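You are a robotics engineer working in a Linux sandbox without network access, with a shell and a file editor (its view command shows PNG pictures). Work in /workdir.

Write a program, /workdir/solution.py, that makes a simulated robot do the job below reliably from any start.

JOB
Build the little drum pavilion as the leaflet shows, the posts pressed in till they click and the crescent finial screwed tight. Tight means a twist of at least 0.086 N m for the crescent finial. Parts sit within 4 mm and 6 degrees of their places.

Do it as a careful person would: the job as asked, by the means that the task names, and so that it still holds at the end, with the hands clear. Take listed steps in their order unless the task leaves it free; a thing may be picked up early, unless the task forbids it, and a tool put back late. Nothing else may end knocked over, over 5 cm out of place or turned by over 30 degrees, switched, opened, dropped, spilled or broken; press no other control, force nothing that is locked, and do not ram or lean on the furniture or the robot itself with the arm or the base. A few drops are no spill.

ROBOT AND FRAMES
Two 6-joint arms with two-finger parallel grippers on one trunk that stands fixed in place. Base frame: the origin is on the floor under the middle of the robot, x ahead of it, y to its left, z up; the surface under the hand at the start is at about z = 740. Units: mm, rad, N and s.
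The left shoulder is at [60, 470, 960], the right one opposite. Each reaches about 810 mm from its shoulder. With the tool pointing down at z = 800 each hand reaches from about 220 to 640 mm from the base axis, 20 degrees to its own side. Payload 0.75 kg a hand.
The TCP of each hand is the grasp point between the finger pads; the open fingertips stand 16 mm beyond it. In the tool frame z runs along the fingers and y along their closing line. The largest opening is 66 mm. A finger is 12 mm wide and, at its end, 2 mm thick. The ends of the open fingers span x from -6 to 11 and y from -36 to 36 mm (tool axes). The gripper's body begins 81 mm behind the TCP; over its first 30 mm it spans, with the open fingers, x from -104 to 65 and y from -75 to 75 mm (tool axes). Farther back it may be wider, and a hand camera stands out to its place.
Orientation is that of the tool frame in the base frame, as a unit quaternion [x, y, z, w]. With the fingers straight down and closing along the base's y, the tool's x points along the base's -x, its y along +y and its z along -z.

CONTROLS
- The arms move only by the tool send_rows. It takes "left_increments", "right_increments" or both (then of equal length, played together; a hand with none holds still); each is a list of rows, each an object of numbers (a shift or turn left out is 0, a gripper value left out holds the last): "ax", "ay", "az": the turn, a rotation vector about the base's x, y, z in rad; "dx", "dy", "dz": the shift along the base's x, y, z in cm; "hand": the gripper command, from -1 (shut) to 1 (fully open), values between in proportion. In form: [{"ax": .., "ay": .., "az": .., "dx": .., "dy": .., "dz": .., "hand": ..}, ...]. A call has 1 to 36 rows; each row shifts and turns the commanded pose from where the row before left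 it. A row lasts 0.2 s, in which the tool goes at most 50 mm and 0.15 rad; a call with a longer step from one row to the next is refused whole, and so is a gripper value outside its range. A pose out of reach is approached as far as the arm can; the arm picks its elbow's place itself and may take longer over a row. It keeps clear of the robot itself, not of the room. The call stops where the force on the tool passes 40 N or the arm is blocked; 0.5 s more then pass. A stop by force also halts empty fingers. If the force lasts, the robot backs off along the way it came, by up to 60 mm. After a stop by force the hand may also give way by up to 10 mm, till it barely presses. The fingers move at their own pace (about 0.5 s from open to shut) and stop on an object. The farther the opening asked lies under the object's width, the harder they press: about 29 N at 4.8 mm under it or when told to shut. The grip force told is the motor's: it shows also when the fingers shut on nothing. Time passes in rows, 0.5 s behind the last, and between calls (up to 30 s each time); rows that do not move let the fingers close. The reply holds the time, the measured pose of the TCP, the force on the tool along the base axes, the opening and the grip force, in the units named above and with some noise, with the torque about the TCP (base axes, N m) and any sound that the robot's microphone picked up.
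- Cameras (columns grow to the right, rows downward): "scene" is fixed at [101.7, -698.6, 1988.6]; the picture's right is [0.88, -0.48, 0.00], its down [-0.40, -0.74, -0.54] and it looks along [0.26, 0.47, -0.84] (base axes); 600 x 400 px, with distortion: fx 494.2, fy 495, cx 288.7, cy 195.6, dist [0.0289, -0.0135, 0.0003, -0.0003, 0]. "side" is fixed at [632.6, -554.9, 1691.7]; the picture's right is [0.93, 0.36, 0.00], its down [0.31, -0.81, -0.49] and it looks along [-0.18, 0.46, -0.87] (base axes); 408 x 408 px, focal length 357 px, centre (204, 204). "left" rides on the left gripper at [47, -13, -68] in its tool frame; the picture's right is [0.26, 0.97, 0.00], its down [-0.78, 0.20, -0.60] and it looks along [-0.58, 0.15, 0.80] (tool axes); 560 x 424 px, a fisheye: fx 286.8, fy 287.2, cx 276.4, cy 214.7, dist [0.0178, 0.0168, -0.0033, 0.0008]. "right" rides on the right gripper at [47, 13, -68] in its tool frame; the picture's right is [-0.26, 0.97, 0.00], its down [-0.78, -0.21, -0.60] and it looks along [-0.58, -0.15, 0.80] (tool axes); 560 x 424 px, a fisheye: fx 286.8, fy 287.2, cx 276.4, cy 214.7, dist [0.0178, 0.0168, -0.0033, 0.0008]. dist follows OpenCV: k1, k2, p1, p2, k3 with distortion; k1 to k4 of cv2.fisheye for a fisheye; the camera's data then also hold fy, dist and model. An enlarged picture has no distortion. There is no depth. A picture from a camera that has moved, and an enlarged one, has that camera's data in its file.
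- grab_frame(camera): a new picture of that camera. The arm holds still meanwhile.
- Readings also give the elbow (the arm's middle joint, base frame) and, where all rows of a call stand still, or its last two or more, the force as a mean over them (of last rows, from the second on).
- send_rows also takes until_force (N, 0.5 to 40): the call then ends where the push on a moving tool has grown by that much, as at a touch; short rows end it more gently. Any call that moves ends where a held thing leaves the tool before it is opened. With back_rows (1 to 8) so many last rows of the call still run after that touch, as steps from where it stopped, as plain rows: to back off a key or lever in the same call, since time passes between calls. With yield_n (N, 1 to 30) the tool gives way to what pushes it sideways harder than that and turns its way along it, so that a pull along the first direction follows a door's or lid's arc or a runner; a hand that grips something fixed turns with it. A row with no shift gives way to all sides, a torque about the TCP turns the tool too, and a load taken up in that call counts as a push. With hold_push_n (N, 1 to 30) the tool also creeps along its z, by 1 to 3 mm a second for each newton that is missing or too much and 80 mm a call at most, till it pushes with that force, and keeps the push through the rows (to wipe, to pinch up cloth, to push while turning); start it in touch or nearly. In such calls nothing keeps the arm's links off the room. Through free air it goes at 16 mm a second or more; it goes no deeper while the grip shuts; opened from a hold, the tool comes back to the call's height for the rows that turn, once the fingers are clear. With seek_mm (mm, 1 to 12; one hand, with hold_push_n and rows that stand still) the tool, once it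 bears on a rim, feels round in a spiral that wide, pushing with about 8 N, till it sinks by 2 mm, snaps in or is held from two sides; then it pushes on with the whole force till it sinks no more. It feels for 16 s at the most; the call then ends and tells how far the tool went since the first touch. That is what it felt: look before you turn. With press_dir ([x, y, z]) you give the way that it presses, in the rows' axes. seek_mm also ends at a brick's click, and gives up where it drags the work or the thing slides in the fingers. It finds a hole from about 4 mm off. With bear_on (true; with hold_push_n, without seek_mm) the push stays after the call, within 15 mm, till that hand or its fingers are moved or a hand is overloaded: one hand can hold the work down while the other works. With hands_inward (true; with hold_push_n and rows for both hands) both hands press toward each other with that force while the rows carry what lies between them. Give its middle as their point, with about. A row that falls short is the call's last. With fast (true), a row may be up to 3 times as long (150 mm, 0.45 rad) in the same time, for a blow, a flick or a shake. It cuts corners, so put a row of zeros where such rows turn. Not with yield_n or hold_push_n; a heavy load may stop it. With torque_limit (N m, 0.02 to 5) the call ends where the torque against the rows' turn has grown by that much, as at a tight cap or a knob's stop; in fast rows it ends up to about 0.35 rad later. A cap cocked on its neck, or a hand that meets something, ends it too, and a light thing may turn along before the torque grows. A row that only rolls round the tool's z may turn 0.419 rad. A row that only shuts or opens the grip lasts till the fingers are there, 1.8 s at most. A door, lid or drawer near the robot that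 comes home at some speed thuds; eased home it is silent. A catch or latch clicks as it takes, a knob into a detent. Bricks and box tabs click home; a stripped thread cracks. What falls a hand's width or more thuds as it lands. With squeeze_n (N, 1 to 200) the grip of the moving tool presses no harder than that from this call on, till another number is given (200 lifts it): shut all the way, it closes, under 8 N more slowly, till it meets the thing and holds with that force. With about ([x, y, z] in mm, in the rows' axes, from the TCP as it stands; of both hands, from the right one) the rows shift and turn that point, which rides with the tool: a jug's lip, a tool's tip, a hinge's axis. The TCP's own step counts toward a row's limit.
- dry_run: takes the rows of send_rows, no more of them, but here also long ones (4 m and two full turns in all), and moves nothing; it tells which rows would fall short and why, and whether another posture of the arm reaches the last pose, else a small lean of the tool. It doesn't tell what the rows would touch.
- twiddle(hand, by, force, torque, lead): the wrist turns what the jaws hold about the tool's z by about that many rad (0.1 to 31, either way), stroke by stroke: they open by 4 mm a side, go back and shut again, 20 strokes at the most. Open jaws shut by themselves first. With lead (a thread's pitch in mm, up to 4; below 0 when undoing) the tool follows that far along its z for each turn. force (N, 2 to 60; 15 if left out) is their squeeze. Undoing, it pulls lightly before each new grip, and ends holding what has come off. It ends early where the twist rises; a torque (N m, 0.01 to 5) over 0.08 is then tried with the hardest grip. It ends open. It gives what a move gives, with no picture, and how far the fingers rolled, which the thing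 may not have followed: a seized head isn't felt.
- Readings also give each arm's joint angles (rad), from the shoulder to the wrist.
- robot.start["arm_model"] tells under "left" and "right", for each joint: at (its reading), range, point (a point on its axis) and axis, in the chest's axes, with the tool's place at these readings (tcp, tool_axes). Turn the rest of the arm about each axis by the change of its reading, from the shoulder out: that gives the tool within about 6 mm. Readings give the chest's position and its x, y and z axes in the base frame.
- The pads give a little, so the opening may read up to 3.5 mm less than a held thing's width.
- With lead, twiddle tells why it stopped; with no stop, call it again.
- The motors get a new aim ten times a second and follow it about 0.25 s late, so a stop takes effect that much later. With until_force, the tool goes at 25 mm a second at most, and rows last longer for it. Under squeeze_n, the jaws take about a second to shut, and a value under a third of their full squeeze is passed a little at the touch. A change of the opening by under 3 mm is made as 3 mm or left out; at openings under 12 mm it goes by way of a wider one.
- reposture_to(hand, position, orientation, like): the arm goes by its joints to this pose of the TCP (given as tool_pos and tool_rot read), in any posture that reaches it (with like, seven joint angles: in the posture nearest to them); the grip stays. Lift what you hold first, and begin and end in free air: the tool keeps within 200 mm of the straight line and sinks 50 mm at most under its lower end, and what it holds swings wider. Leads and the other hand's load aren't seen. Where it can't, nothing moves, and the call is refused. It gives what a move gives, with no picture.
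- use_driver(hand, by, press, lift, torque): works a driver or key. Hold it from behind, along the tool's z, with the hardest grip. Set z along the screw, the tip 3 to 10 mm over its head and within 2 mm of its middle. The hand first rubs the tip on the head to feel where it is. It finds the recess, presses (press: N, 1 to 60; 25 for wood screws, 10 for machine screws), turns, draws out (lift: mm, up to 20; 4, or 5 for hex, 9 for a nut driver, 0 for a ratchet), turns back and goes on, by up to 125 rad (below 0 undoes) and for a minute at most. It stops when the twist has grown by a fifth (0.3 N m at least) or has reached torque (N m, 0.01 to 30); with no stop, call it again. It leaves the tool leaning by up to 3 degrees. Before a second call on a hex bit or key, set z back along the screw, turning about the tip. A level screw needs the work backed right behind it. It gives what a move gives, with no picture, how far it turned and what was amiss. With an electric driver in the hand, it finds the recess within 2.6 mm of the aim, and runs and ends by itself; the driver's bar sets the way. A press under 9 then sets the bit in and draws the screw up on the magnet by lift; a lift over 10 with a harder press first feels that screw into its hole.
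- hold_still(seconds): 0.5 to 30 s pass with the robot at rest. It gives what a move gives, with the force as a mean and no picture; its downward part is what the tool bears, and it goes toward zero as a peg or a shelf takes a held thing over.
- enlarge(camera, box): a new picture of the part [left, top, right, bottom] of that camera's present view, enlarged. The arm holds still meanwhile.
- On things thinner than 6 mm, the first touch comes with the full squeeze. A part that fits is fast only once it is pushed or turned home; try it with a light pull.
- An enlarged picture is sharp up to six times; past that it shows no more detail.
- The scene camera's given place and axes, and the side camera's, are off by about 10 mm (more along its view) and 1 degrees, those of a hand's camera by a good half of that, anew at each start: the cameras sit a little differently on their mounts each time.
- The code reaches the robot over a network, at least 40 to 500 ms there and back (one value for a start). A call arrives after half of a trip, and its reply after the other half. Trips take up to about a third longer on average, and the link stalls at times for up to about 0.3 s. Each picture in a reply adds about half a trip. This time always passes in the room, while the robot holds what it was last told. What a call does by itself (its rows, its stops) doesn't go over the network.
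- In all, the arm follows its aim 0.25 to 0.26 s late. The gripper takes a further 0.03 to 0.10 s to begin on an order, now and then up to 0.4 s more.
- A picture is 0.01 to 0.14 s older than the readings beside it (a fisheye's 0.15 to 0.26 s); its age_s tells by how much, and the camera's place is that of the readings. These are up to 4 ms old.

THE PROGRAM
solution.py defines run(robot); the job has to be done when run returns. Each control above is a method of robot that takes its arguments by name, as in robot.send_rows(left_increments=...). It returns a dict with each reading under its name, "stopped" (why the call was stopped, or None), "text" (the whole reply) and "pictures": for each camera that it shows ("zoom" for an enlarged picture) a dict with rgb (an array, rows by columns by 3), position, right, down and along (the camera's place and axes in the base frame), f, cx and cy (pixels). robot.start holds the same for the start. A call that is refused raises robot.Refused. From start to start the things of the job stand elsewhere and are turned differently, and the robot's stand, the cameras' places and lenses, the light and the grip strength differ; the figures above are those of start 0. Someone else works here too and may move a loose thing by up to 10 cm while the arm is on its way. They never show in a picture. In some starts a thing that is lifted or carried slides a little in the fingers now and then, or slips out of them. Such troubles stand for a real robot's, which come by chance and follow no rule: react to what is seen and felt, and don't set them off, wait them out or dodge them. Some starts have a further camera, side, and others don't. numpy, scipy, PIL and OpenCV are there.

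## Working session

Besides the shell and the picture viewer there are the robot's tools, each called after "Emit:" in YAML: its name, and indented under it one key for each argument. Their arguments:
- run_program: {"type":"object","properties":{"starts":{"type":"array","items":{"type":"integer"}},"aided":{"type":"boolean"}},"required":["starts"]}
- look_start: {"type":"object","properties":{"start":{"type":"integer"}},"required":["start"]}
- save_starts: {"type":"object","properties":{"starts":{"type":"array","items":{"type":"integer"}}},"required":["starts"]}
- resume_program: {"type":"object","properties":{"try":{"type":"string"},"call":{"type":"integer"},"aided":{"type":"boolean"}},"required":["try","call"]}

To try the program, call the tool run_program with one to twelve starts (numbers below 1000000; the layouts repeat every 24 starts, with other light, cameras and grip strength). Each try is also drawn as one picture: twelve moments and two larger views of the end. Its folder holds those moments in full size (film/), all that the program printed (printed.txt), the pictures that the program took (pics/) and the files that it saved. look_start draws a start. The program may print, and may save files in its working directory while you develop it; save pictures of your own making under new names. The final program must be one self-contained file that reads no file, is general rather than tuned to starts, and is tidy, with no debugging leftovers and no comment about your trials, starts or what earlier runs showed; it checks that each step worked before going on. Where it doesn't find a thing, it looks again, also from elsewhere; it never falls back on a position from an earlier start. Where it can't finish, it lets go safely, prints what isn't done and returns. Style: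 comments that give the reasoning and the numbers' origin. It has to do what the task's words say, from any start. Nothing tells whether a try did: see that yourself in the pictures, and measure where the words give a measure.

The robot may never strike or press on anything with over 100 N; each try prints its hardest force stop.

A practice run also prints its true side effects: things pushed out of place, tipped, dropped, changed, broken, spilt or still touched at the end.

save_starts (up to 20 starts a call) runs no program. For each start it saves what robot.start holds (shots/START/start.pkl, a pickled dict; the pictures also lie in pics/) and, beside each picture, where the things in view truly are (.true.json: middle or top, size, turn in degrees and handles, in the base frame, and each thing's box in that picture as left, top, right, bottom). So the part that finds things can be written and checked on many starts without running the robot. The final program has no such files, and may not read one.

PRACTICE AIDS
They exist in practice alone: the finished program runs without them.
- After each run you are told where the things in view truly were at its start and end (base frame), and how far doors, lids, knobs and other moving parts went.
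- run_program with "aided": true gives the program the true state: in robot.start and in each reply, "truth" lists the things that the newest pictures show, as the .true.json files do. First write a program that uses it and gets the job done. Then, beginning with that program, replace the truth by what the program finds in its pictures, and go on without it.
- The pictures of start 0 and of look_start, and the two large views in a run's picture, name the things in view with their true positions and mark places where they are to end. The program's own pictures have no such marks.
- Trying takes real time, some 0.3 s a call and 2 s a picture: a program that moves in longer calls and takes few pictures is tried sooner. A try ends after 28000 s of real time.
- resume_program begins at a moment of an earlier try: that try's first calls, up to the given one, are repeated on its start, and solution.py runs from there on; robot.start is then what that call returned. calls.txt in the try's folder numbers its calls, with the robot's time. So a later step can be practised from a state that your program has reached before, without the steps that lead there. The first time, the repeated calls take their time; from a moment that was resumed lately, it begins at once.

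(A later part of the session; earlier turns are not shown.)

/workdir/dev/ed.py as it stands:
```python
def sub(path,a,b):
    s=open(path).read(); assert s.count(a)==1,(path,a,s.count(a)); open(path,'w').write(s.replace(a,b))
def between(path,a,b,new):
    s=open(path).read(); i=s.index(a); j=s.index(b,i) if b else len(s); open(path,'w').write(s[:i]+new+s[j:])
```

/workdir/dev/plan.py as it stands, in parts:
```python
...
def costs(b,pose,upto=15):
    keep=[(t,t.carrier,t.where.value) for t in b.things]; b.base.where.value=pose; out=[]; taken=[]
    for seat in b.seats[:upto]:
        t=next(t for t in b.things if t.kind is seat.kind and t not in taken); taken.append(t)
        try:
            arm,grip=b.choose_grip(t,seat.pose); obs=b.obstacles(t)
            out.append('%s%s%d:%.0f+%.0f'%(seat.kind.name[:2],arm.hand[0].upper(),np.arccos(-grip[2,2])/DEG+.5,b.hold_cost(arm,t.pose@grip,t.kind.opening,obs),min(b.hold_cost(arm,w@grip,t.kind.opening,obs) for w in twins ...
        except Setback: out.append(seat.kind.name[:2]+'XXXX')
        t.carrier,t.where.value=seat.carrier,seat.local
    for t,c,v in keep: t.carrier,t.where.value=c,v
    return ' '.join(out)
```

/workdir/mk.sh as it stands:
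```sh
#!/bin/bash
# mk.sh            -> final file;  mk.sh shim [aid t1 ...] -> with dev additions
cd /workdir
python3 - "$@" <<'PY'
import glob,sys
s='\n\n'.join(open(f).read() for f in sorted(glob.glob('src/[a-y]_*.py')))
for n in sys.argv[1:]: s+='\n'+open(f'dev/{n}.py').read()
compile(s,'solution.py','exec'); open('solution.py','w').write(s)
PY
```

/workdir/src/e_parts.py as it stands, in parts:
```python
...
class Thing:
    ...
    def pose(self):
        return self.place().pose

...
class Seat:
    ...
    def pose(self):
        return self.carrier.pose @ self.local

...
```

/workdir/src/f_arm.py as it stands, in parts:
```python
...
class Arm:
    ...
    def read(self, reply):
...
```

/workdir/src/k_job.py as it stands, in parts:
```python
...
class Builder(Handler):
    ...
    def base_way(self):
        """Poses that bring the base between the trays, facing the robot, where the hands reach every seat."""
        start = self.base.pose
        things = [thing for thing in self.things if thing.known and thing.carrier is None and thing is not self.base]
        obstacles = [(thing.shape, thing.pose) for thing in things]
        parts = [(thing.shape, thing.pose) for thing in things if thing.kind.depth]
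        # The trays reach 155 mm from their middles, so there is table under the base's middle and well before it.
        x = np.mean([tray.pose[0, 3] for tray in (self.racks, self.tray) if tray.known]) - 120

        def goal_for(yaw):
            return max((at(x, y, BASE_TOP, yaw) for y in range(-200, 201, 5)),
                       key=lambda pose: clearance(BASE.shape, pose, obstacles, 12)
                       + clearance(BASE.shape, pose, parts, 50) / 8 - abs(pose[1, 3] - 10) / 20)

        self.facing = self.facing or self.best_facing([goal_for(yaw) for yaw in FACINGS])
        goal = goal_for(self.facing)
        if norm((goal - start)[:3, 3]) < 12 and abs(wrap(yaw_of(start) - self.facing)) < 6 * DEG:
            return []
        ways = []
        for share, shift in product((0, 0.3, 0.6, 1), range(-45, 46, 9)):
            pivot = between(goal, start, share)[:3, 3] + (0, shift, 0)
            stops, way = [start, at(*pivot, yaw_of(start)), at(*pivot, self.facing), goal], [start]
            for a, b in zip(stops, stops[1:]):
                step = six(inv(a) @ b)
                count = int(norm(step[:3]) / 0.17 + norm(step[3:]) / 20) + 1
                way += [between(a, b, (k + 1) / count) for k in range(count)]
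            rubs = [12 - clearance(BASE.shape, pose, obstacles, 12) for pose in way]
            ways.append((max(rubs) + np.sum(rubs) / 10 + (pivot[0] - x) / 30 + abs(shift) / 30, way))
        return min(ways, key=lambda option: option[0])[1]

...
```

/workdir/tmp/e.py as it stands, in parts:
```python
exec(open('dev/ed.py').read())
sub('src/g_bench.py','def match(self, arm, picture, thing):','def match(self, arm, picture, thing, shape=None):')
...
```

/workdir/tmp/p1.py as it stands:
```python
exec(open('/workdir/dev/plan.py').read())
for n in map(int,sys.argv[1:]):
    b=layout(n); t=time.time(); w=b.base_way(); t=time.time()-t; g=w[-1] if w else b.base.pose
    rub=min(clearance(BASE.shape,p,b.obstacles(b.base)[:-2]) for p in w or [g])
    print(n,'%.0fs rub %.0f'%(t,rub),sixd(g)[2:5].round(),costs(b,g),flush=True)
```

```bash
cd /workdir && cat src/g_bench.py src/h_finder.py
```

```text
# ---------------------------------------------------------------------------
# The bench: looking at things, and getting about between them
# ---------------------------------------------------------------------------
def raised(pose, height):
    return at(z=height) @ pose


class Bench:
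    def __init__(self, robot):
        self.robot, self.belief, self.things = robot, Belief(), []
        self.arms = [Arm(robot, self.belief, hand) for hand in HANDS]

    def other(self, arm):
        return self.arms[arm is self.arms[0]]

    @property
    def free_arms(self):
        return [arm for arm in self.arms if not arm.held]

    def add(self, kind, carrier=None, pose=np.eye(4)):
        self.things.append(Thing(self.belief, kind, carrier, pose))
        return self.things[-1]

    def obstacles(self, *but):
        return [(thing.shape, thing.pose) for thing in self.things if thing.known and thing not in but] + FURNITURE

    def screens(self, arm, but=None):
        """All that may hide a thing from the arm's camera, as Outline takes it."""
        back = inv(arm.eye().pose)
        screens = [(finger_shape(round(arm.opening)), back @ arm.pose, 1.0)]
        screens += [(shape, back @ pose, 2.0) for shape, pose in self.other(arm).bodies()]
        return screens + [(thing.shape, back @ thing.pose, 0.8 if thing.kind.depth else -0.3)
                          for thing in self.things if thing.known and thing is not but]

    def calibrate_camera(self, arm):
        """The open fingers are always in view, and show how the camera sits on the hand."""
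        shape = finger_shape(round(arm.opening, 1))
        for points in (None, apply(arm.pose, shape.points)):
            picture = arm.snap(points)
            guess, covariance = self.belief.expect(arm.eye(), arm.place())
            fit = Fit(picture, shape, guess, 2 * covariance)
            if fit.support > 0.5:
                self.belief.learn(arm.eye, arm.place, fit.pose, fit.weight, fit.pull)

    def match(self, arm, picture, thing, shape=None):
        """Looks for the thing where it is believed to be, then within its slack. Tells whether it was seen."""
        guess, covariance = self.belief.expect(arm.eye(), thing.place())
        shape, screens = shape or thing.shape, self.screens(arm, thing)[:3 if shape else None]
        fit = Fit(picture, shape, guess, 2 * covariance + spread(0.1, 0.15), screens)
        if fit.support < 0.85 or fit.surprise > 4:
            loose = Fit(picture, shape, guess, 3 * covariance + thing.slack(), screens)
            if loose.support > 0.6 and (loose.support > fit.support + 0.1 or fit.surprise > 4):
                self.belief.loosen(thing.where, thing.slack())
                fit = loose
        if fit.support < 0.55 or fit.count < 25:
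            return False
        self.belief.learn(arm.eye, thing.place, fit.pose, fit.weight, fit.pull)
        return True

    def look_at(self, arm, thing):
        return self.match(arm, arm.snap(thing.corners), thing)

    def room(self, arm, q, obstacles, opening):
        """How far the hand, its load and the forearm are from everything at these joint angles."""
        (_, tool), forearm = arm.bodies(q)
        moving = [(hand_shape(arm.hand, round(opening)), tool), forearm]
        if arm.held:
            moving.append((arm.held.shape, tool @ arm.held.where.value))
        return min(clearance(shape, pose, obstacles, min(30, apply(pose, shape.corners)[:, 2].min() - TABLE))
                   for shape, pose in moving)

    def route(self, arm, start, goal, opening):
        """A path for the joints: straight if that is free, else over the top, and drawn in toward the shoulder."""
        obstacles = self.obstacles(arm.held) + self.other(arm).bodies()
        ends = [(arm.pose_at(q)[:3, 3], self.room(arm, q, obstacles, opening)) for q in (start, goal)]
        lowest, best = min(point[2] for point, _ in ends), (-np.inf, None)
        for rise, pull in sorted(product((0, 30, 60, 100, 140, 190, 250, 310), (0, 70, 150)), key=sum):
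            vias = [self.lifted(arm, q, max(0, lowest + rise - point[2]), pull) for q, (point, _) in zip((start, goal), ends)]
            path, margin = self.paced(arm, [start, *vias, goal]), np.inf
            for q in [q for a, b in zip([start] + path, path) for q in ((a + b) / 2, b)]:
                here = arm.pose_at(q)[:3, 3]
                # Fast moves stray by up to 20 mm; less is asked near the ends, where the pace is slow.
                wanted = min(22, *(room - 2 + 0.2 * norm(here - point) for point, room in ends))
                margin = min(margin, self.room(arm, q, obstacles, opening) - wanted, 100 * (q[4] - 0.15))
                if margin <= best[0]:
                    break
            if margin >= 0:
                return path
            best = max(best, (margin, path), key=lambda option: option[0])
        if best[0] < -14:
            raise Setback(f"no free way for the {arm.hand} arm")
        return best[1]

    @staticmethod
    def lifted(arm, q, rise, pull):
        """The joints with the tool higher by rise, and nearer the shoulder by pull or by what the reach demands."""
        pose = raised(forward(arm.hand, q), rise)
        wrist = pose[:3, 3] - WRIST * pose[:3, 2] - SHOULDER[arm.hand]
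        span, out = max(585, norm(wrist - rise * UP)), norm(wrist[:2])
        allowed = min(max(out - pull, min(out, 220)), np.sqrt(max(span ** 2 - wrist[2] ** 2, 1)))
        result = inverse(arm.hand, at(*wrist[:2] * (allowed / out - 1)) @ pose)
        return q if result is None else result

    @staticmethod
    def paced(arm, corners):
        """Rows along straight lines in the joints, setting off and ending gently."""
        fine = np.vstack([np.linspace(a, b, 8) for a, b in zip(corners, corners[1:])])
        poses = [forward(arm.hand, q) for q in fine]
        steps = np.array([six(inv(a) @ b) for a, b in zip(poses, poses[1:])])
        sizes = np.max([norm(steps[:, :3], axis=1) / 0.13, norm(steps[:, 3:], axis=1) / 36,
                        np.abs(np.diff(fine, axis=0)).max(1) / 0.2], 0)
        marks = np.r_[0, np.cumsum(sizes + 1e-9)]
        count = int(marks[-1]) + 3
        pace = np.minimum(1, np.minimum(np.arange(count) + 1, count - np.arange(count)) / 3)
        return list(np.array([np.interp(np.cumsum(pace) / pace.sum() * marks[-1], marks, joint) for joint in fine.T]).T)

    def go(self, arm, pose, opening=None, then=()):
        goal, other = arm.reach(pose), self.other(arm)
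        if min(clearance(*body, other.bodies(), 70) for body in arm.bodies(goal)) < 60:
            self.park(other)
        arm.follow(self.route(arm, arm.aim, goal, max(arm.opening, opening or 0)) + list(then), opening, rest=2)
        arm.learn_lag()

    @staticmethod
    def viewpoint(arm, point, distance, heading, tilt):
        """The tool pose that has the point at this distance in the camera's free view, just past the fingertips."""
        pose = pointing(heading, tilt)
        sight = MOUNT[arm.hand][:3, 3] + distance * unit(np.array([-0.35, 0.12 * SIDE[arm.hand], 0.93]))
        return at(*(point - apply(pose, sight))) @ pose

    def face(self, arm, points, tools=(), but=None):
        """Brings the arm to where it sees these points from the side.

        The other arm may be going to work there with these tool poses: then the two cameras are to look
        across each other, since each measures poorly along its own line of sight.
        """
        worker, middle = self.other(arm), points.mean(0)
        working = [body for tool in tools for height in (0, 50)
                   for body in worker.bodies(self.lifted(worker, worker.reach(tool), height, 0))] or worker.bodies()
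        obstacles = self.obstacles(worker.held)
        blinds = self.obstacles(worker.held, but) + working[:2]
        other_sight = unit(middle - (working[0][1] @ worker.mount.value)[:3, 3])
        outward = np.arctan2(*(middle - SHOULDER[arm.hand])[1::-1])

        def cost(pose):
            if arm.strain(pose) > 3:
                return np.inf
            hand, eye = hand_shape(arm.hand, WIDE_OPEN), (pose @ arm.mount.value)[:3, 3]
            sight = unit(middle - eye)
            if clearance(hand, pose, obstacles) < 30 or clearance(hand, pose, working, 70) < 70:
                return np.inf
            hidden = ~arm.lens.shows(arm.lens.project(apply(inv(pose @ arm.mount.value), points)), 25)
            for shape, place in blinds + [(finger_shape(WIDE_OPEN), pose)]:
                local = apply(inv(place), np.vstack([eye, points]))
                for solid in shape.solids:
                    hidden |= solid.entry(local[0], local[1:], 1.0) < 0.97
            return (0.5 * arm.strain(pose) + 6 * hidden.mean() + 3 * (sight @ other_sight) ** 2
                    + 2 * (sight[2] + 0.5) ** 2 + norm(middle - eye) / 200)

        options = [self.viewpoint(arm, middle, distance, outward + turn * DEG, tilt * DEG) for distance, turn, tilt
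                   in product((220, 280, 340), range(-60, 61, 15), (10, 25, 40, 50))]
        costs = [cost(pose) for pose in options]
        if min(costs) < cost(arm.pose_at(arm.aim)) - 0.5:
            self.go(arm, options[np.argmin(costs)], WIDE_OPEN)
        elif arm.opening < WIDE_OPEN - 3 and cost(arm.pose) < np.inf:
            arm.set_opening(WIDE_OPEN)

    def park(self, arm):
        side = SIDE[arm.hand]
        self.go(arm, pointing(-side * 20 * DEG, 0, (350, side * 300, 1070)), None if arm.held else WIDE_OPEN)

    def wake(self):
        for arm in self.arms:
            arm.anchor()
            self.park(arm)
            arm.anchor()
            self.calibrate_camera(arm)
# ---------------------------------------------------------------------------
# Finding things whose place isn't known
# ---------------------------------------------------------------------------
# Three overlapping squares (middle, half width) cover the table as far as the arms reach.
LEFT_AREA, MIDDLE_AREA, RIGHT_AREA = (((460, y), 200) for y in (320, 0, -280))


class Finder(Bench):
    def overview(self, arm, area, turn=0.0):
        """A picture of the area from high above, turned by this much from the way out from the shoulder."""
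        middle, reach = np.r_[area[0], TABLE], area[1]
        heading = np.arctan2(*(middle - SHOULDER[arm.hand])[1::-1]) + turn
        poses = [self.viewpoint(arm, middle, 260 + 1.4 * reach, heading, tilt * DEG) for tilt in range(-15, 31, 5)]
        self.go(arm, min(poses, key=lambda pose: arm.strain(pose) + 20 * (1 + pose[2, 2])), WIDE_OPEN)
        return arm.snap(middle + np.array(circle(reach + 50, 0)))

    def whole(self, thing):
        """The thing's shape with all that it carries, less the beaters, which may lean any way."""
        shape = thing.shape
        for other in self.things:
            if other.carrier is thing and other.kind is not BEATER:
                shape = shape.joined(self.whole(other), other.where.value)
        return shape

    def seek(self, arm, picture, thing, area, rests):
        """Scans the picture for a lost thing. A find counts once an enlarged picture bears it out."""
        kind, shape, eye = thing.kind, self.whole(thing), arm.eye().pose
        rise = 4 if kind.depth else 0  # a part may lie on the table or on a tray
        found = []
        for rest in rests:
            turn = 2 * np.pi if rest is not UPRIGHT else 2 * np.pi / kind.twins if kind.twins else 0
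            rest = rest @ at(*-kind.shape.middle)
            found += scan(picture, eye, shape, raised(rest, TABLE + rise - apply(rest, shape.points)[:, 2].min()), turn, *area)
        screens, obstacles = self.screens(arm), self.obstacles()

        def fit_in(view, pose):
            """The scan has put the outline within a step of the truth; height and lean are known from the table."""
            self.belief.reset(thing.where, pose, thing.in_room(spread((kind.wobble, kind.wobble, 20), (40, 40, rise + 0.05)), pose))
            guess, covariance = self.belief.expect(arm.eye(), thing.place())
            outline = Outline(picture, shape, guess, border=-200)
            slopes = (outline.slopes() / outline.scale[:, None, None]).reshape(-1, 6)
            covariance = inv(inv(2 * covariance) + slopes.T @ slopes * 2 / len(slopes) / shape.coarseness ** 2)
            return Fit(view, shape, guess, covariance, screens)

        def merit(fit):
            return (fit.support + fit.weakest) * (fit.outline.exposed > 0.55)

        poses = []
        for cost, pose in sorted(found, key=lambda item: item[0])[:200]:
            new = all(norm(apply(pose, shape.corners) - apply(other, shape.corners), axis=1).max() > 4 * shape.coarseness
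                      for other in poses)
            if cost < 0.7 and len(poses) < 8 and new and all(
                    other.gap(apply(inv(place) @ pose, kind.shape.middle)) > -3 for other, place in obstacles):
                poses.append(pose)
        rough = sorted(((fit_in(picture, pose), pose) for pose in poses), key=lambda item: -merit(item[0]))
        for first, pose in rough[:3]:
            if merit(first) > 0.7:
                close = arm.snap(apply(eye @ first.pose, shape.corners))
                fit = max((fit_in(close, pose) for _ in range(3)), key=merit)
                if fit.support > 0.66 and merit(fit) > 1.35 and fit.surprise < 5:
                    self.belief.learn(arm.eye, thing.place, fit.pose, fit.weight, fit.pull)
                    thing.lost = False
                    return

    def survey(self, area, things, turn=0.0, fallen=True, arm=None):
        things = [thing for thing in things if thing.lost]
        if not things:
            return
        arm = arm or min(self.free_arms, key=lambda each: norm(area[0] - SHOULDER[each.hand][:2]))
        picture = self.overview(arm, area, turn)
        for thing in things:
            self.seek(arm, picture, thing, area, thing.kind.rests[:None if fallen else 1])

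    def find_lost(self, things):
        """Looks near where each thing was (it may have been moved by 10 cm), then all over, from three sides."""
        if not any(thing.lost for thing in things):
            return
        for arm in self.arms:
            self.park(arm)
        areas = [(thing.pose[:2, 3], 150) for thing in things if thing.lost and thing.pose[0, 3] > 0]
        for turn, area in product((0, 40 * DEG, -40 * DEG), areas + [LEFT_AREA, MIDDLE_AREA, RIGHT_AREA]):
            with suppress(Setback):
                self.survey(area, things, turn)
        for thing in things:
            if thing.lost:
                raise Defeat(f"the {thing.kind.name} is nowhere to be seen")
```

```bash
cd /workdir && cat src/i_handling.py dev/shim.py L.sh
```

```text
# ---------------------------------------------------------------------------
# Handling: choosing a grip, picking up, lining up by sight, lowering, letting go
# ---------------------------------------------------------------------------
TILTS = np.arange(0, 56, 5) * DEG
STANDOFF = 45  # the hand comes in and leaves over this length, along its fingers
FULL_SQUEEZE = 200  # lifts the limit on the grip
HOVER = 5  # the gap under a part while it is lined up


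def grip_pose(kind, point, heading, tilt):
    """The tool's pose in the part's frame."""
    return pointing(heading, tilt, point) @ at(*(kind.deep * UP - PAD))


def twins_of(kind):
    """The turns that leave a part looking the same. The drum is also round about its x."""
    count = kind.twins or 24
    rolls = np.arange(0, 360, 15) * DEG if kind is DRUM else (0,)
    return np.array([at(yaw=2 * np.pi * k / count) @ frame((roll, 0, 0)) for k in range(count) for roll in rolls])


class Handler(Finder):
    def hold_cost(self, arm, tool, opening, obstacles, least=-1, limit=np.inf):
        """How bad it is to have the hand there and to come and go: by the arm's strain, the room left,
        and how far the fingers' closing line is from level."""
        poses, strain = [tool, tool @ at(z=-STANDOFF), raised(tool, 25)], 0
        for pose in poses:
            strain = max(strain, arm.strain(pose))
            if strain >= limit:
                return np.inf
        room = min(clearance(hand_shape(arm.hand, opening), pose, obstacles, 16) for pose in poses)
        return strain + ((16 - room) / 6) ** 2 + 12 * tool[2, 1] ** 2 if room > least else np.inf

    def best_hold(self, arm, tools, opening, obstacles, least=-1, limit=np.inf):
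        """The least hold_cost of these tool poses, if it is under the limit, and which of them has it."""
        best = (np.inf, 0)
        for k in np.argsort([arm.strain(tool) for tool in tools]):
            best = min(best, (self.hold_cost(arm, tools[k], opening, obstacles, least, min(limit, best[0])), k))
        return best

    def takings(self, thing):
        """The ways to take a part where it is, best first: (cost, arm, grip, the grip and all its twins)."""
        kind, obstacles, options = thing.kind, self.obstacles(thing), []
        for arm, point, heading, tilt in product(self.arms, kind.grips, kind.headings, TILTS):
            grips = twins_of(kind) @ grip_pose(kind, point, heading, tilt)
            cost, k = self.best_hold(arm, thing.pose @ grips, kind.opening, obstacles)
            if cost < np.inf:  # the nearer to its foot a part is held, the less it swivels in the fingers
                options.append((cost + norm(point) / 40 + 3 * (tilt - 10 * DEG) ** 2, arm, grips[k], grips))
        return sorted(options, key=lambda option: option[0])

    def choose_grip(self, thing, seat):
        """The arm and the grip that suit both where the part is and its seat."""
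        least, choice, obstacles = np.inf, None, self.obstacles(thing)
        for cost, arm, grip, grips in self.takings(thing):
            cost += self.best_hold(arm, seat @ grips, thing.kind.opening, obstacles, limit=least - cost)[0]
            if cost < least:
                least, choice = cost, (arm, grip)
        if not choice:
            raise Setback(f"no grip for the {thing.kind.name}")
        return choice

    def grasp(self, thing, seat):
        """Closes in on the part, looking at each stop, and shuts the fingers on it."""
        kind = thing.kind
        arm, grip = self.choose_grip(thing, seat)
        arm.anchor()
        far = next(back for back in (100, 75, STANDOFF) if arm.strain(thing.pose @ grip @ at(z=-back)) < np.inf)
        self.go(arm, thing.pose @ grip @ at(z=-far), kind.opening)
        for back in (STANDOFF, STANDOFF / 2, 0, 0, 0):
            if not self.look_at(arm, thing) and not self.look_at(arm, thing):
                if thing.carrier:
                    thing.carrier.lost = True
                thing.lose()
                raise Setback(f"the {kind.name} isn't where it was")
            if norm(six(inv(arm.pose) @ thing.pose @ grip)[3:] / (1.2, 0.8, 1.2)) < 1:
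                break
            if back and self.hold_cost(arm, thing.pose @ grip, kind.opening, self.obstacles(thing), -3) == np.inf:
                raise Setback(f"the {kind.name} needs another grip")
            arm.move(thing.pose @ grip @ at(z=-back), 16 if back == STANDOFF else 8)
        arm.set_opening(0, squeeze_n=FULL_SQUEEZE)
        if not max(kind.width - 4, 0.3 * kind.width) < arm.opening < kind.width + 2:
            self.belief.loosen(thing.where, thing.slack())
            raise Setback(f"the fingers didn't close on the {kind.name}")
        if thing.carrier:
            self.belief.loosen(thing.carrier.where, thing.carrier.slack() / 100)
        arm.held, arm.taken_from = thing, thing.pose
        thing.hang_on(arm)
        self.belief.loosen(thing.where, spread(0.5, 0.6) + thing.slack() / 8)
        return arm

    def pick(self, thing, seat):
        arm = self.grasp(thing, seat)
        arm.move(raised(arm.pose_at(arm.aim), max(25, thing.kind.depth + 8)), 5)
        self.look_at(arm, thing)
        return arm

    def choose_twin(self, arm, seat):
        """Of the frames that the held part may be given, takes the one that suits the arm best at the seat."""
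        thing, twins = arm.held, twins_of(arm.held.kind)
        cost, k = self.best_hold(arm, seat @ inv(thing.where.value @ twins), thing.kind.opening, self.obstacles(thing), -3)
        if cost == np.inf:
            raise Setback(f"the {thing.kind.name} can't be put in as it is held")
        thing.hang_on(arm, twins[k])

    @staticmethod
    def tool_for(arm, pose):
        """The pose to ask of the arm so that what it holds has this one."""
        return pose @ inv(arm.held.where.value) @ inv(arm.play.value)

    @staticmethod
    def miss(thing, pose):
        """How far the part's foot is off the pose: sideways, upward, and its lean."""
        off = inv(pose) @ thing.pose
        foot = thing.shape.points[thing.shape.points[:, 2] < thing.shape.points[:, 2].min() + 1]
        if thing.kind is FINIAL or not thing.kind.twins:
            foot = foot.mean(0, keepdims=True)
        shifts = apply(off, foot) - foot
        return norm(shifts[:, :2], axis=1).max(), shifts[:, 2].max(), lean_of(off)

    def watch(self, seat, order=1):
        """Both cameras measure the part and its carrier, each in one picture. Tells whether the part was seen."""
        thing, seen = seat.thing, []
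        self.belief.loosen(thing.where, thing.slack() / 400)
        for arm in self.arms[::order]:
            picture = arm.snap(np.vstack([seat.points, thing.corners]))
            seen.append([self.match(arm, picture, each) for each in (seat.carrier, thing)])
        carrier_seen, thing_seen = np.any(seen, 0)
        if not carrier_seen:
            (seat.carrier.carrier or seat.carrier).lose()
            raise Setback(f"the {seat.carrier.kind.name} isn't where it was")
        return thing_seen

    def line_up(self, arm, seat):
        """Brings the held part just over its seat."""
        thing, height = arm.held, seat.kind.depth + HOVER
        for attempt in range(7):
            if not self.watch(seat):
                self.belief.loosen(thing.where, 2 * thing.slack())  # it may have slid in the fingers
                continue
            aside, above, _ = self.miss(thing, raised(seat.pose, height))
            if attempt and aside < 0.7 + 0.4 * attempt and abs(above) < 3:
                return
            arm.move(self.tool_for(arm, raised(seat.pose, height)), 4)
        raise Setback(f"the {thing.kind.name} can't be lined up")

    def enter(self, arm, seat):
        """Lowers the lined-up part by 5 mm past the first touch. The arm is soft, so a part that lands
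        on the rim is pressed only lightly; it is then rubbed round in widening circles till it sinks."""
        mouth = self.tool_for(arm, raised(seat.pose, seat.kind.depth - 5))
        arm.follow(arm.line(mouth, 2.5))
        for radius in (1.2, 2.4, None):
            if self.miss(arm.held, seat.pose)[1] < seat.kind.depth - 2.2:
                return True
            if radius:
                arm.follow([arm.reach(at(*point) @ mouth) for point in circle(radius, 0, sides=10) + [(radius, 0, 0), (0, 0, 0)]])
        return False

    def settle(self, arm, seat):
        aside = at(*seat.carrier.pose[:3, :3] @ seat.aside)
        near, home = (self.tool_for(arm, aside @ raised(seat.pose, z)) for z in (min(3, seat.kind.depth - 4), -1.8))
        arm.follow(arm.line(near, 2.5) + arm.line(home, 2.5, near))
        self.belief.loosen(seat.carrier.where, seat.carrier.slack() / 100)

    def insert(self, arm, seat):
        """Carries the held part to its seat and lowers it in, till both cameras agree that it is home."""
        thing, arm.clicked = arm.held, False
        self.choose_twin(arm, seat.pose)
        over = raised(seat.pose, thing.kind.depth)
        self.face(self.other(arm), seat.points, [self.tool_for(arm, over)])
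        self.go(arm, self.tool_for(arm, raised(over, 20)))
        for _ in range(3):
            self.line_up(arm, seat)
            if self.enter(arm, seat) or thing.kind.depth < 5:
                self.settle(arm, seat)
            if self.watch(seat) and self.miss(thing, seat.pose)[1] < np.clip(thing.kind.depth - 2.5, 1.5, 3) or arm.clicked:
                return
            arm.move(self.tool_for(arm, raised(thing.pose, thing.kind.depth + HOVER - self.miss(thing, seat.pose)[1])), 4)
        raise Setback(f"the {thing.kind.name} doesn't go in")

    def let_go(self, arm, carrier):
        thing, arm.held = arm.held, None
        thing.hang_on(carrier)
        self.belief.loosen(thing.where, spread(2.5, 1))
        arm.set_opening(thing.kind.opening)
        arm.move(arm.pose_at(arm.aim) @ at(z=-STANDOFF), 7)

    def set_down(self, arm, pose):
        """Puts the held part down where no close fit is needed."""
        self.go(arm, self.tool_for(arm, raised(pose, 25)))
        arm.follow(arm.line(self.tool_for(arm, raised(pose, -1)), 3))
        self.let_go(arm, None)

    def back_off(self, arm):
        """Gets the hand out of a tight spot: with a part straight up, else back along its fingers."""
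        if not arm.held and arm.shut:
            arm.set_opening(min(arm.opening + 8, WIDE_OPEN))
        if self.room(arm, arm.q, self.obstacles(arm.held), arm.opening) < 20:
            with suppress(Setback):
                tool = arm.pose_at(arm.aim)
                arm.move(raised(tool, arm.held.kind.depth + 10) if arm.held else tool @ at(z=-STANDOFF), 5)


# ======================= development shim =======================
import sys, time, pickle, traceback, os, builtins
cv2.setNumThreads(1)
np.set_printoptions(suppress=True, linewidth=220, precision=1, floatmode='fixed')
class D: n=0; clock=0; truth=None; bench=None; out=None; rec=[]; last=None; pic=None; t0=0; draw=True
def log(*a): builtins.print(*[('%.2f'%x if isinstance(x,float) else np.array(x) if isinstance(x,tuple) else x) for x in a],file=D.out)
def print(*a):
    a=[('%.2f'%x if isinstance(x,float) else '(%.1f %.1f %.1fdeg)'%(x[0],x[1],x[2]/DEG) if isinstance(x,tuple) else x) for x in a]
    log('>>>',*a); builtins.print(D.n,*a)
def sixd(T): x=six(T); x[:3]/=DEG; return x
def flush():
    if D.pic is not None and D.draw: cv2.imwrite('v%04d.jpg'%D.pic[0],D.pic[1][...,::-1],[1,88])
    D.pic=None
class Spy:
    def __init__(s,robot): s.r=robot; s.start=robot.start; s.Refused=robot.Refused; D.rec.append(('start',{},dict(robot.start))); D.truth=robot.start.get('truth'); D.lens=robot.start.get('pictures')
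    def __getattr__(s,name):
        def call(**k):
            try: r=getattr(s.r,name)(**k)
            except s.Refused as e: log('REFUSED',name,e); D.rec.append((name,k,str(e))); raise
            D.n+=1; D.clock=r.get('clock',D.clock)
            D.rec.append((name,k,dict(r,pictures={c:{a:b for a,b in p.items() if a!='rgb'} for c,p in (r.get('pictures') or {}).items()})))
            if r.get('pictures'):
                flush(); D.truth=r.get('truth'); D.pic=(D.n,np.array(list(r['pictures'].values())[0]['rgb']).copy())
            else:
                h=k.get('hand') or ('left' if 'left_increments' in k else 'right')
                f=sys._getframe(1); names=[]
                while f and len(names)<5: names.append(f.f_code.co_name); f=f.f_back
                log('#%d t%.0f'%(D.n,D.clock),h[0],'/'.join([n for n in names if n not in('send','follow')][:2]),len(k.get(h+'_increments',())),'p',np.array(r[h+'_tool_pos']),'F',np.array(r[h+'_force']),'M',r[h+'_moment'],'o',str(r[h+'_opening']),str(r[h+'_gripper_force']),r.get('stopped') or '',
                    [l for l in r['text'].split('\n') if not l.startswith(('left_','right_','chest','clock','left joints allow','right joints allow'))] or '')
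            return r
        return call
_learn=Belief.learn; _match=Bench.match; _fit=Fit.__init__; _lag=Arm.learn_lag
def fit(s,*a,**k): _fit(s,*a,**k); D.fits.append(s)
D.fits=[]; Fit.__init__=fit
def true_of(thing):
    c=[t for t in D.truth or () if t['name'].split()[-1]==thing.kind.name]
    if not c: return ''
    m=apply(thing.pose,thing.kind.shape.middle); t=min(c,key=lambda t:norm(m-t['centre']))
    return 'true%s y%d T%d err%s'%(np.array(t['centre']).astype(int),t['yaw'],t['tilt'],m-t['centre'])
def match(s,arm,picture,thing,*a,**k):
    D.fits=[]; before=inv(arm.eye().pose)@thing.pose; ok=_match(s,arm,picture,thing,*a,**k)
    for f,c in zip(D.fits,((0,255,255) if ok else (255,0,0),(0,255,0) if ok else (255,0,255))):
        if D.pic and len(f.outline.points):
            for u in f.outline.pixels: cv2.circle(D.pic[1],tuple(int(v) for v in np.rint(u*16)),12,c,-1,cv2.LINE_AA,4)
    log('  v%d'%D.n,arm.hand[0],thing.kind.name,'ok' if ok else 'NO',' '.join('%.2f/%d/%.1f'%(f.support,f.count,getattr(f,'surprise',0)) for f in D.fits),'d',sixd(inv(before)@inv(arm.eye().pose)@thing.pose),true_of(thing))
    return ok
Bench.match=match
def lag(s,*a):
    log('    err',(s.q-s.aim)*1e3,'tip',(forward(s.hand,s.q)-forward(s.hand,s.aim))[:3,3],'lag',(s.q-s.command)*1e3,''.join('-+'[int(k>0)] for k in s.sense),'q',np.array2string(s.q,precision=2)); _lag(s,*a)
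Arm.learn_lag=lag
_miss=Handler.miss
def miss(thing,pose):
    m=_miss(thing,pose); log('      miss %.1f %.1f'%m[:2],sixd(inv(pose)@thing.pose)); return m
Handler.miss=staticmethod(miss)
_run=globals().get('run')
def run(robot):
    D.out=open('out.txt','w',buffering=1); D.t0=time.time()
    try: (globals().get('trial') or _run)(Spy(robot))
    except Exception: log(traceback.format_exc()); print(' | '.join(l.strip()[-70:] for l in traceback.format_exc().split('\n') if not l.startswith('    '))[-300:])
    finally:
        flush(); pickle.dump(D.rec,open('rec.pkl','wb')); log('real',D.t0,time.time()-D.t0,'cpu',time.process_time())
G={id(v):k for k,v in list(globals().items()) if isinstance(v,(Kind,Shape)) or isinstance(v,type) and v.__module__==Kind.__module__}
class PK(pickle.Pickler):
    def persistent_id(s,o): return 'robot' if isinstance(o,Spy) else G.get(id(o))
class UP_(pickle.Unpickler):
    def persistent_load(s,n): return D.robot if n=='robot' else globals()[n]
_attempt=Builder.attempt
def attempt(b,name,step):
    for a in b.arms: a.lens.log=a.lens.light=a.lens.rgb=None
    PK(open('ck_%d.pkl'%D.n,'wb')).dump(b); log('STEP',name,D.n,'t%.0f'%D.clock); return _attempt(b,name,step)
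Builder.attempt=attempt
def restore(robot,path):
    D.robot=robot; D.n=int(path[:-4].split('_')[-1]); return UP_(open(path,'rb')).load()
_seek=Finder.seek
def seek(s,arm,picture,thing,*a):
    D.fits=[]; t0=time.process_time(); _seek(s,arm,picture,thing,*a)
    if D.pic and not thing.lost:
        for u in D.fits[-1].outline.pixels: cv2.circle(D.pic[1],tuple(int(v) for v in np.rint(u*16)),12,(0,255,255),-1,cv2.LINE_AA,4)
    log('  seek v%d'%D.n,arm.hand[0],thing.kind.name,'LOST' if thing.lost else 'found','%.0fs'%(time.process_time()-t0),' '.join('%.2f/%.2f'%(f.support,f.weakest)+('' if f.outline.picture is picture else '/%.1f*'%f.surprise) for f in D.fits),'' if thing.lost else sixd(thing.pose),'' if thing.lost else true_of(thing))
Finder.seek=seek
#!/bin/bash
# L.sh run from to [extra filter]
cd /workdir; sed -n "$2,$3p" runs/$1/out.txt | grep -v "    err${4:+\|$4}" | sed 's/true\[[^]]*\] y-\?[0-9]* //; s/ err\[.*//; s/M \[[^]]*\] //; s/  */ /g' | cut -c1-${W:-150}
```

```bash
cd /workdir && export OMP_NUM_THREADS=1 OPENBLAS_NUM_THREADS=1 && sed -i 's/for w in twins_of(t.kind,seat.pose)/for w in seat.pose@twins_of(t.kind)/' dev/plan.py && (timeout 500 python3 tmp/p1.py 0 17 5 7 11 > tmp/o1.txt 2>&1 & timeout 500 python3 tmp/p1.py 1 6 19 16 3 > tmp/o2.txt 2>&1; wait; cat tmp/o1.txt tmp/o2.txt | cut -c1-260 | head -30)
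```

```text
0 7s rub 3 [-110.  382.  -85.] crL30:0+1 crL20:0+2 drL15:0+2 plL55:2+3 beL30:0+0 beL10:0+0 poL45:0+1 poL35:0+0 poL30:0+0 poL10:0+0 beR0:4+0 beR0:4+0 roR10:0+0 doR0:5+1 fiR5:4+1
17 8s rub 9 [-120.  382.  -80.] crL25:0+1 crL20:0+2 drL15:0+2 plL55:2+3 beL25:0+0 beL10:0+0 poL40:0+1 poL30:0+0 poL25:0+0 poL15:0+0 beR0:4+0 beR0:4+0 roR5:0+0 doR5:6+1 fiR5:4+1
5 8s rub 4 [-100.  354.  -55.] crL25:0+1 crL10:0+1 drL15:0+1 plL55:2+3 beL25:0+0 beL10:0+0 poL35:0+0 poL30:0+0 poL15:0+0 poL10:0+0 beR0:4+0 beR0:4+0 roR10:0+0 doR5:3+1 fiR5:4+1
7 8s rub 12 [-120.  412.  -25.] crL20:0+0 crL15:0+1 drL5:0+2 plL55:1+3 beL20:0+0 beL10:0+0 poL35:0+0 poL25:0+0 poL25:0+0 poL20:0+0 beR10:4+0 beR10:4+0 roR20:0+0 doR15:8+2 fiR15:4+2
11 8s rub 16 [-90. 324. -10.] crL10:0+0 crL5:0+1 drL5:0+0 plXXXX beL20:0+0 beL5:0+0 poL25:0+0 poL20:0+0 poL5:0+0 poL10:0+0 beR5:5+0 beR0:4+0 roR15:0+0 doR5:3+2 fiR10:4+2
1 7s rub 14 [-110.  449.   95.] crL10:0+0 crL10:0+1 drL0:0+0 plL55:1+3 beL10:0+0 beL10:0+0 poL25:0+0 poL25:0+0 poL25:0+0 poL20:0+0 beR40:6+1 beR35:6+0 roR45:1+0 doR45:5+2 fiR45:6+2
6 8s rub 13 [-120.  387.   95.] crL10:0+0 crL10:0+1 drL0:0+0 plL55:2+3 beL10:0+0 beL10:0+0 poL20:0+0 poL15:0+0 poL5:0+0 poL10:0+0 beR30:7+0 beR30:6+0 roR35:0+0 doR35:5+2 fiR35:6+2
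19 7s rub 16 [-110.  440.   55.] crL10:0+0 crL10:0+1 drL5:0+1 plL55:1+3 beL10:0+0 beL10:0+0 poL30:0+0 poL25:0+0 poL25:0+0 poL20:0+0 beR30:6+1 beR25:5+0 roR35:0+0 doR35:5+2 fiR35:6+2
16 9s rub 17 [-90. 324.  75.] crL10:0+0 crL5:0+1 drL0:0+0 plXXXX beL5:0+0 beL5:0+0 poL5:0+0 poL5:0+0 poL10:0+0 poL10:0+0 beR25:6+0 beR15:5+0 roR25:0+0 doR25:4+2 fiR25:5+2
3 8s rub 5 [-110.  384.   20.] crL10:0+0 crL5:0+1 drL5:0+0 plL55:2+3 beL10:0+0 beL10:0+0 poL25:0+0 poL25:0+0 poL15:0+0 poL10:0+0 beR10:5+1 beR10:4+0 roR20:0+0 doR20:4+2 fiR20:5+2
```

```bash
cd /workdir && export OMP_NUM_THREADS=1 OPENBLAS_NUM_THREADS=1 && python3 - <<'E'
exec(open('dev/ed.py').read())
sub('src/k_job.py',"""        x = np.mean([tray.pose[0, 3] for tray in (self.racks, self.tray) if tray.known]) - 120
""","""        # Nearer than 355 mm, the hand with the plaque would touch the robot's own plate.
        x = max(355, np.mean([tray.pose[0, 3] for tray in (self.racks, self.tray) if tray.known]) - 120)
""")
E
(timeout 570 python3 tmp/p1.py 11 2 4 8 9 10  > tmp/o1.txt 2>&1 & timeout 570 python3 tmp/p1.py 16 12 13 14 15 18 > tmp/o2.txt 2>&1; wait; cat tmp/o1.txt tmp/o2.txt | cut -c1-260 | head -30)
```

```text
11 8s rub 16 [-90. 355. -10.] crL15:0+0 crL5:0+1 drL5:0+0 plL45:2+6 beL20:0+0 beL10:0+0 poL25:0+0 poL20:0+0 poL5:0+0 poL10:0+0 beR10:5+0 beR0:4+0 roR15:0+0 doR10:4+2 fiR10:4+2
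2 8s rub 13 [-90. 355.  35.] crL10:0+0 crL5:0+1 drL0:0+0 plL45:1+5 beL15:0+0 beL10:0+0 poL20:0+0 poL10:0+0 poL5:0+0 poL10:0+0 beR15:5+1 beR10:4+0 roR20:0+0 doR20:4+2 fiR20:5+2
4 7s rub 15 [-90. 355.  10.] crL10:0+0 crL5:0+1 drL5:0+0 plL45:2+5 beL15:0+0 beL10:0+0 poL25:0+0 poL20:0+0 poL5:0+0 poL10:0+0 beR15:5+0 beR5:4+0 roR15:0+0 doR15:4+2 fiR10:4+3
8 7s rub 20 [-90. 355.  10.] crL10:0+0 crL5:0+1 drL5:0+0 plL45:2+5 beL15:0+0 beL10:0+0 poL25:0+0 poL20:0+0 poL5:0+0 poL10:0+0 beR15:5+0 beR5:4+0 roR15:0+0 doR15:4+2 fiR10:4+3
9 7s rub 12 [-120.  397.  -30.] crL20:0+0 crL10:0+1 drL5:0+2 plL55:2+3 beL15:0+0 beL10:0+0 poL35:0+0 poL25:0+0 poL20:0+0 poL15:0+0 beR5:4+0 beR5:4+0 roR15:0+0 doR10:4+2 fiR15:4+2
10 8s rub 14 [-110.  355.  -15.] crL15:0+0 crL5:0+1 drL10:0+1 plL55:2+3 beL15:0+0 beL10:0+0 poL25:0+0 poL15:0+0 poL10:0+0 poL10:0+0 beR5:4+0 beR5:4+0 roR10:0+0 doR25:7+1 fiR10:4+2
16 9s rub 17 [-90. 355.  75.] crL10:0+0 crL5:0+1 drL0:0+0 plL45:2+5 beL10:0+0 beL10:0+0 poL10:0+0 poL5:0+0 poL10:0+0 poL10:0+0 beR30:6+0 beR15:5+1 roR30:0+0 doR30:5+2 fiR30:6+2
12 7s rub 13 [-90. 355.  30.] crL10:0+0 crL5:0+1 drL0:0+0 plL45:2+5 beL15:0+0 beL10:0+0 poL20:0+0 poL10:0+0 poL5:0+0 poL10:0+0 beR15:5+1 beR10:4+0 roR20:0+0 doR20:4+2 fiR20:5+2
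13 8s rub 13 [-90. 355.  10.] crL10:0+0 crL5:0+1 drL5:0+0 plL45:2+5 beL20:0+0 beL10:0+0 poL25:0+0 poL20:0+0 poL5:0+0 poL10:0+0 beR15:5+0 beR5:4+0 roR15:0+0 doR15:4+2 fiR10:4+3
14 8s rub 13 [-120.  376.  -20.] crL15:0+0 crL10:0+1 drL10:0+1 plL55:2+3 beL15:0+0 beL10:0+0 poL30:0+0 poL25:0+0 poL25:0+0 poL10:0+0 beR10:4+0 beR5:4+0 roR10:0+0 doR10:4+2 fiR15:4+2
15 7s rub 30 [-90. 367.  10.] crL15:0+0 crL5:0+1 drL5:0+0 plL50:2+5 beL20:0+0 beL10:0+0 poL25:0+0 poL20:0+0 poL5:0+0 poL10:0+0 beR15:5+0 beR5:4+0 roR20:0+0 doR15:4+2 fiR15:4+2
18 5s rub 15 [-120.  433.    5.] crL20:0+0 crL10:0+1 drL5:0+1 plL55:1+3 beL15:0+0 beL10:0+0 poL35:0+0 poL35:0+0 poL25:0+0 poL20:0+0 beR20:5+0 beR15:5+0 roR25:0+0 doR25:4+2 fiR25:5+2
```

```bash
cd /workdir && ./mk.sh shim
```

```text
(no output)
```

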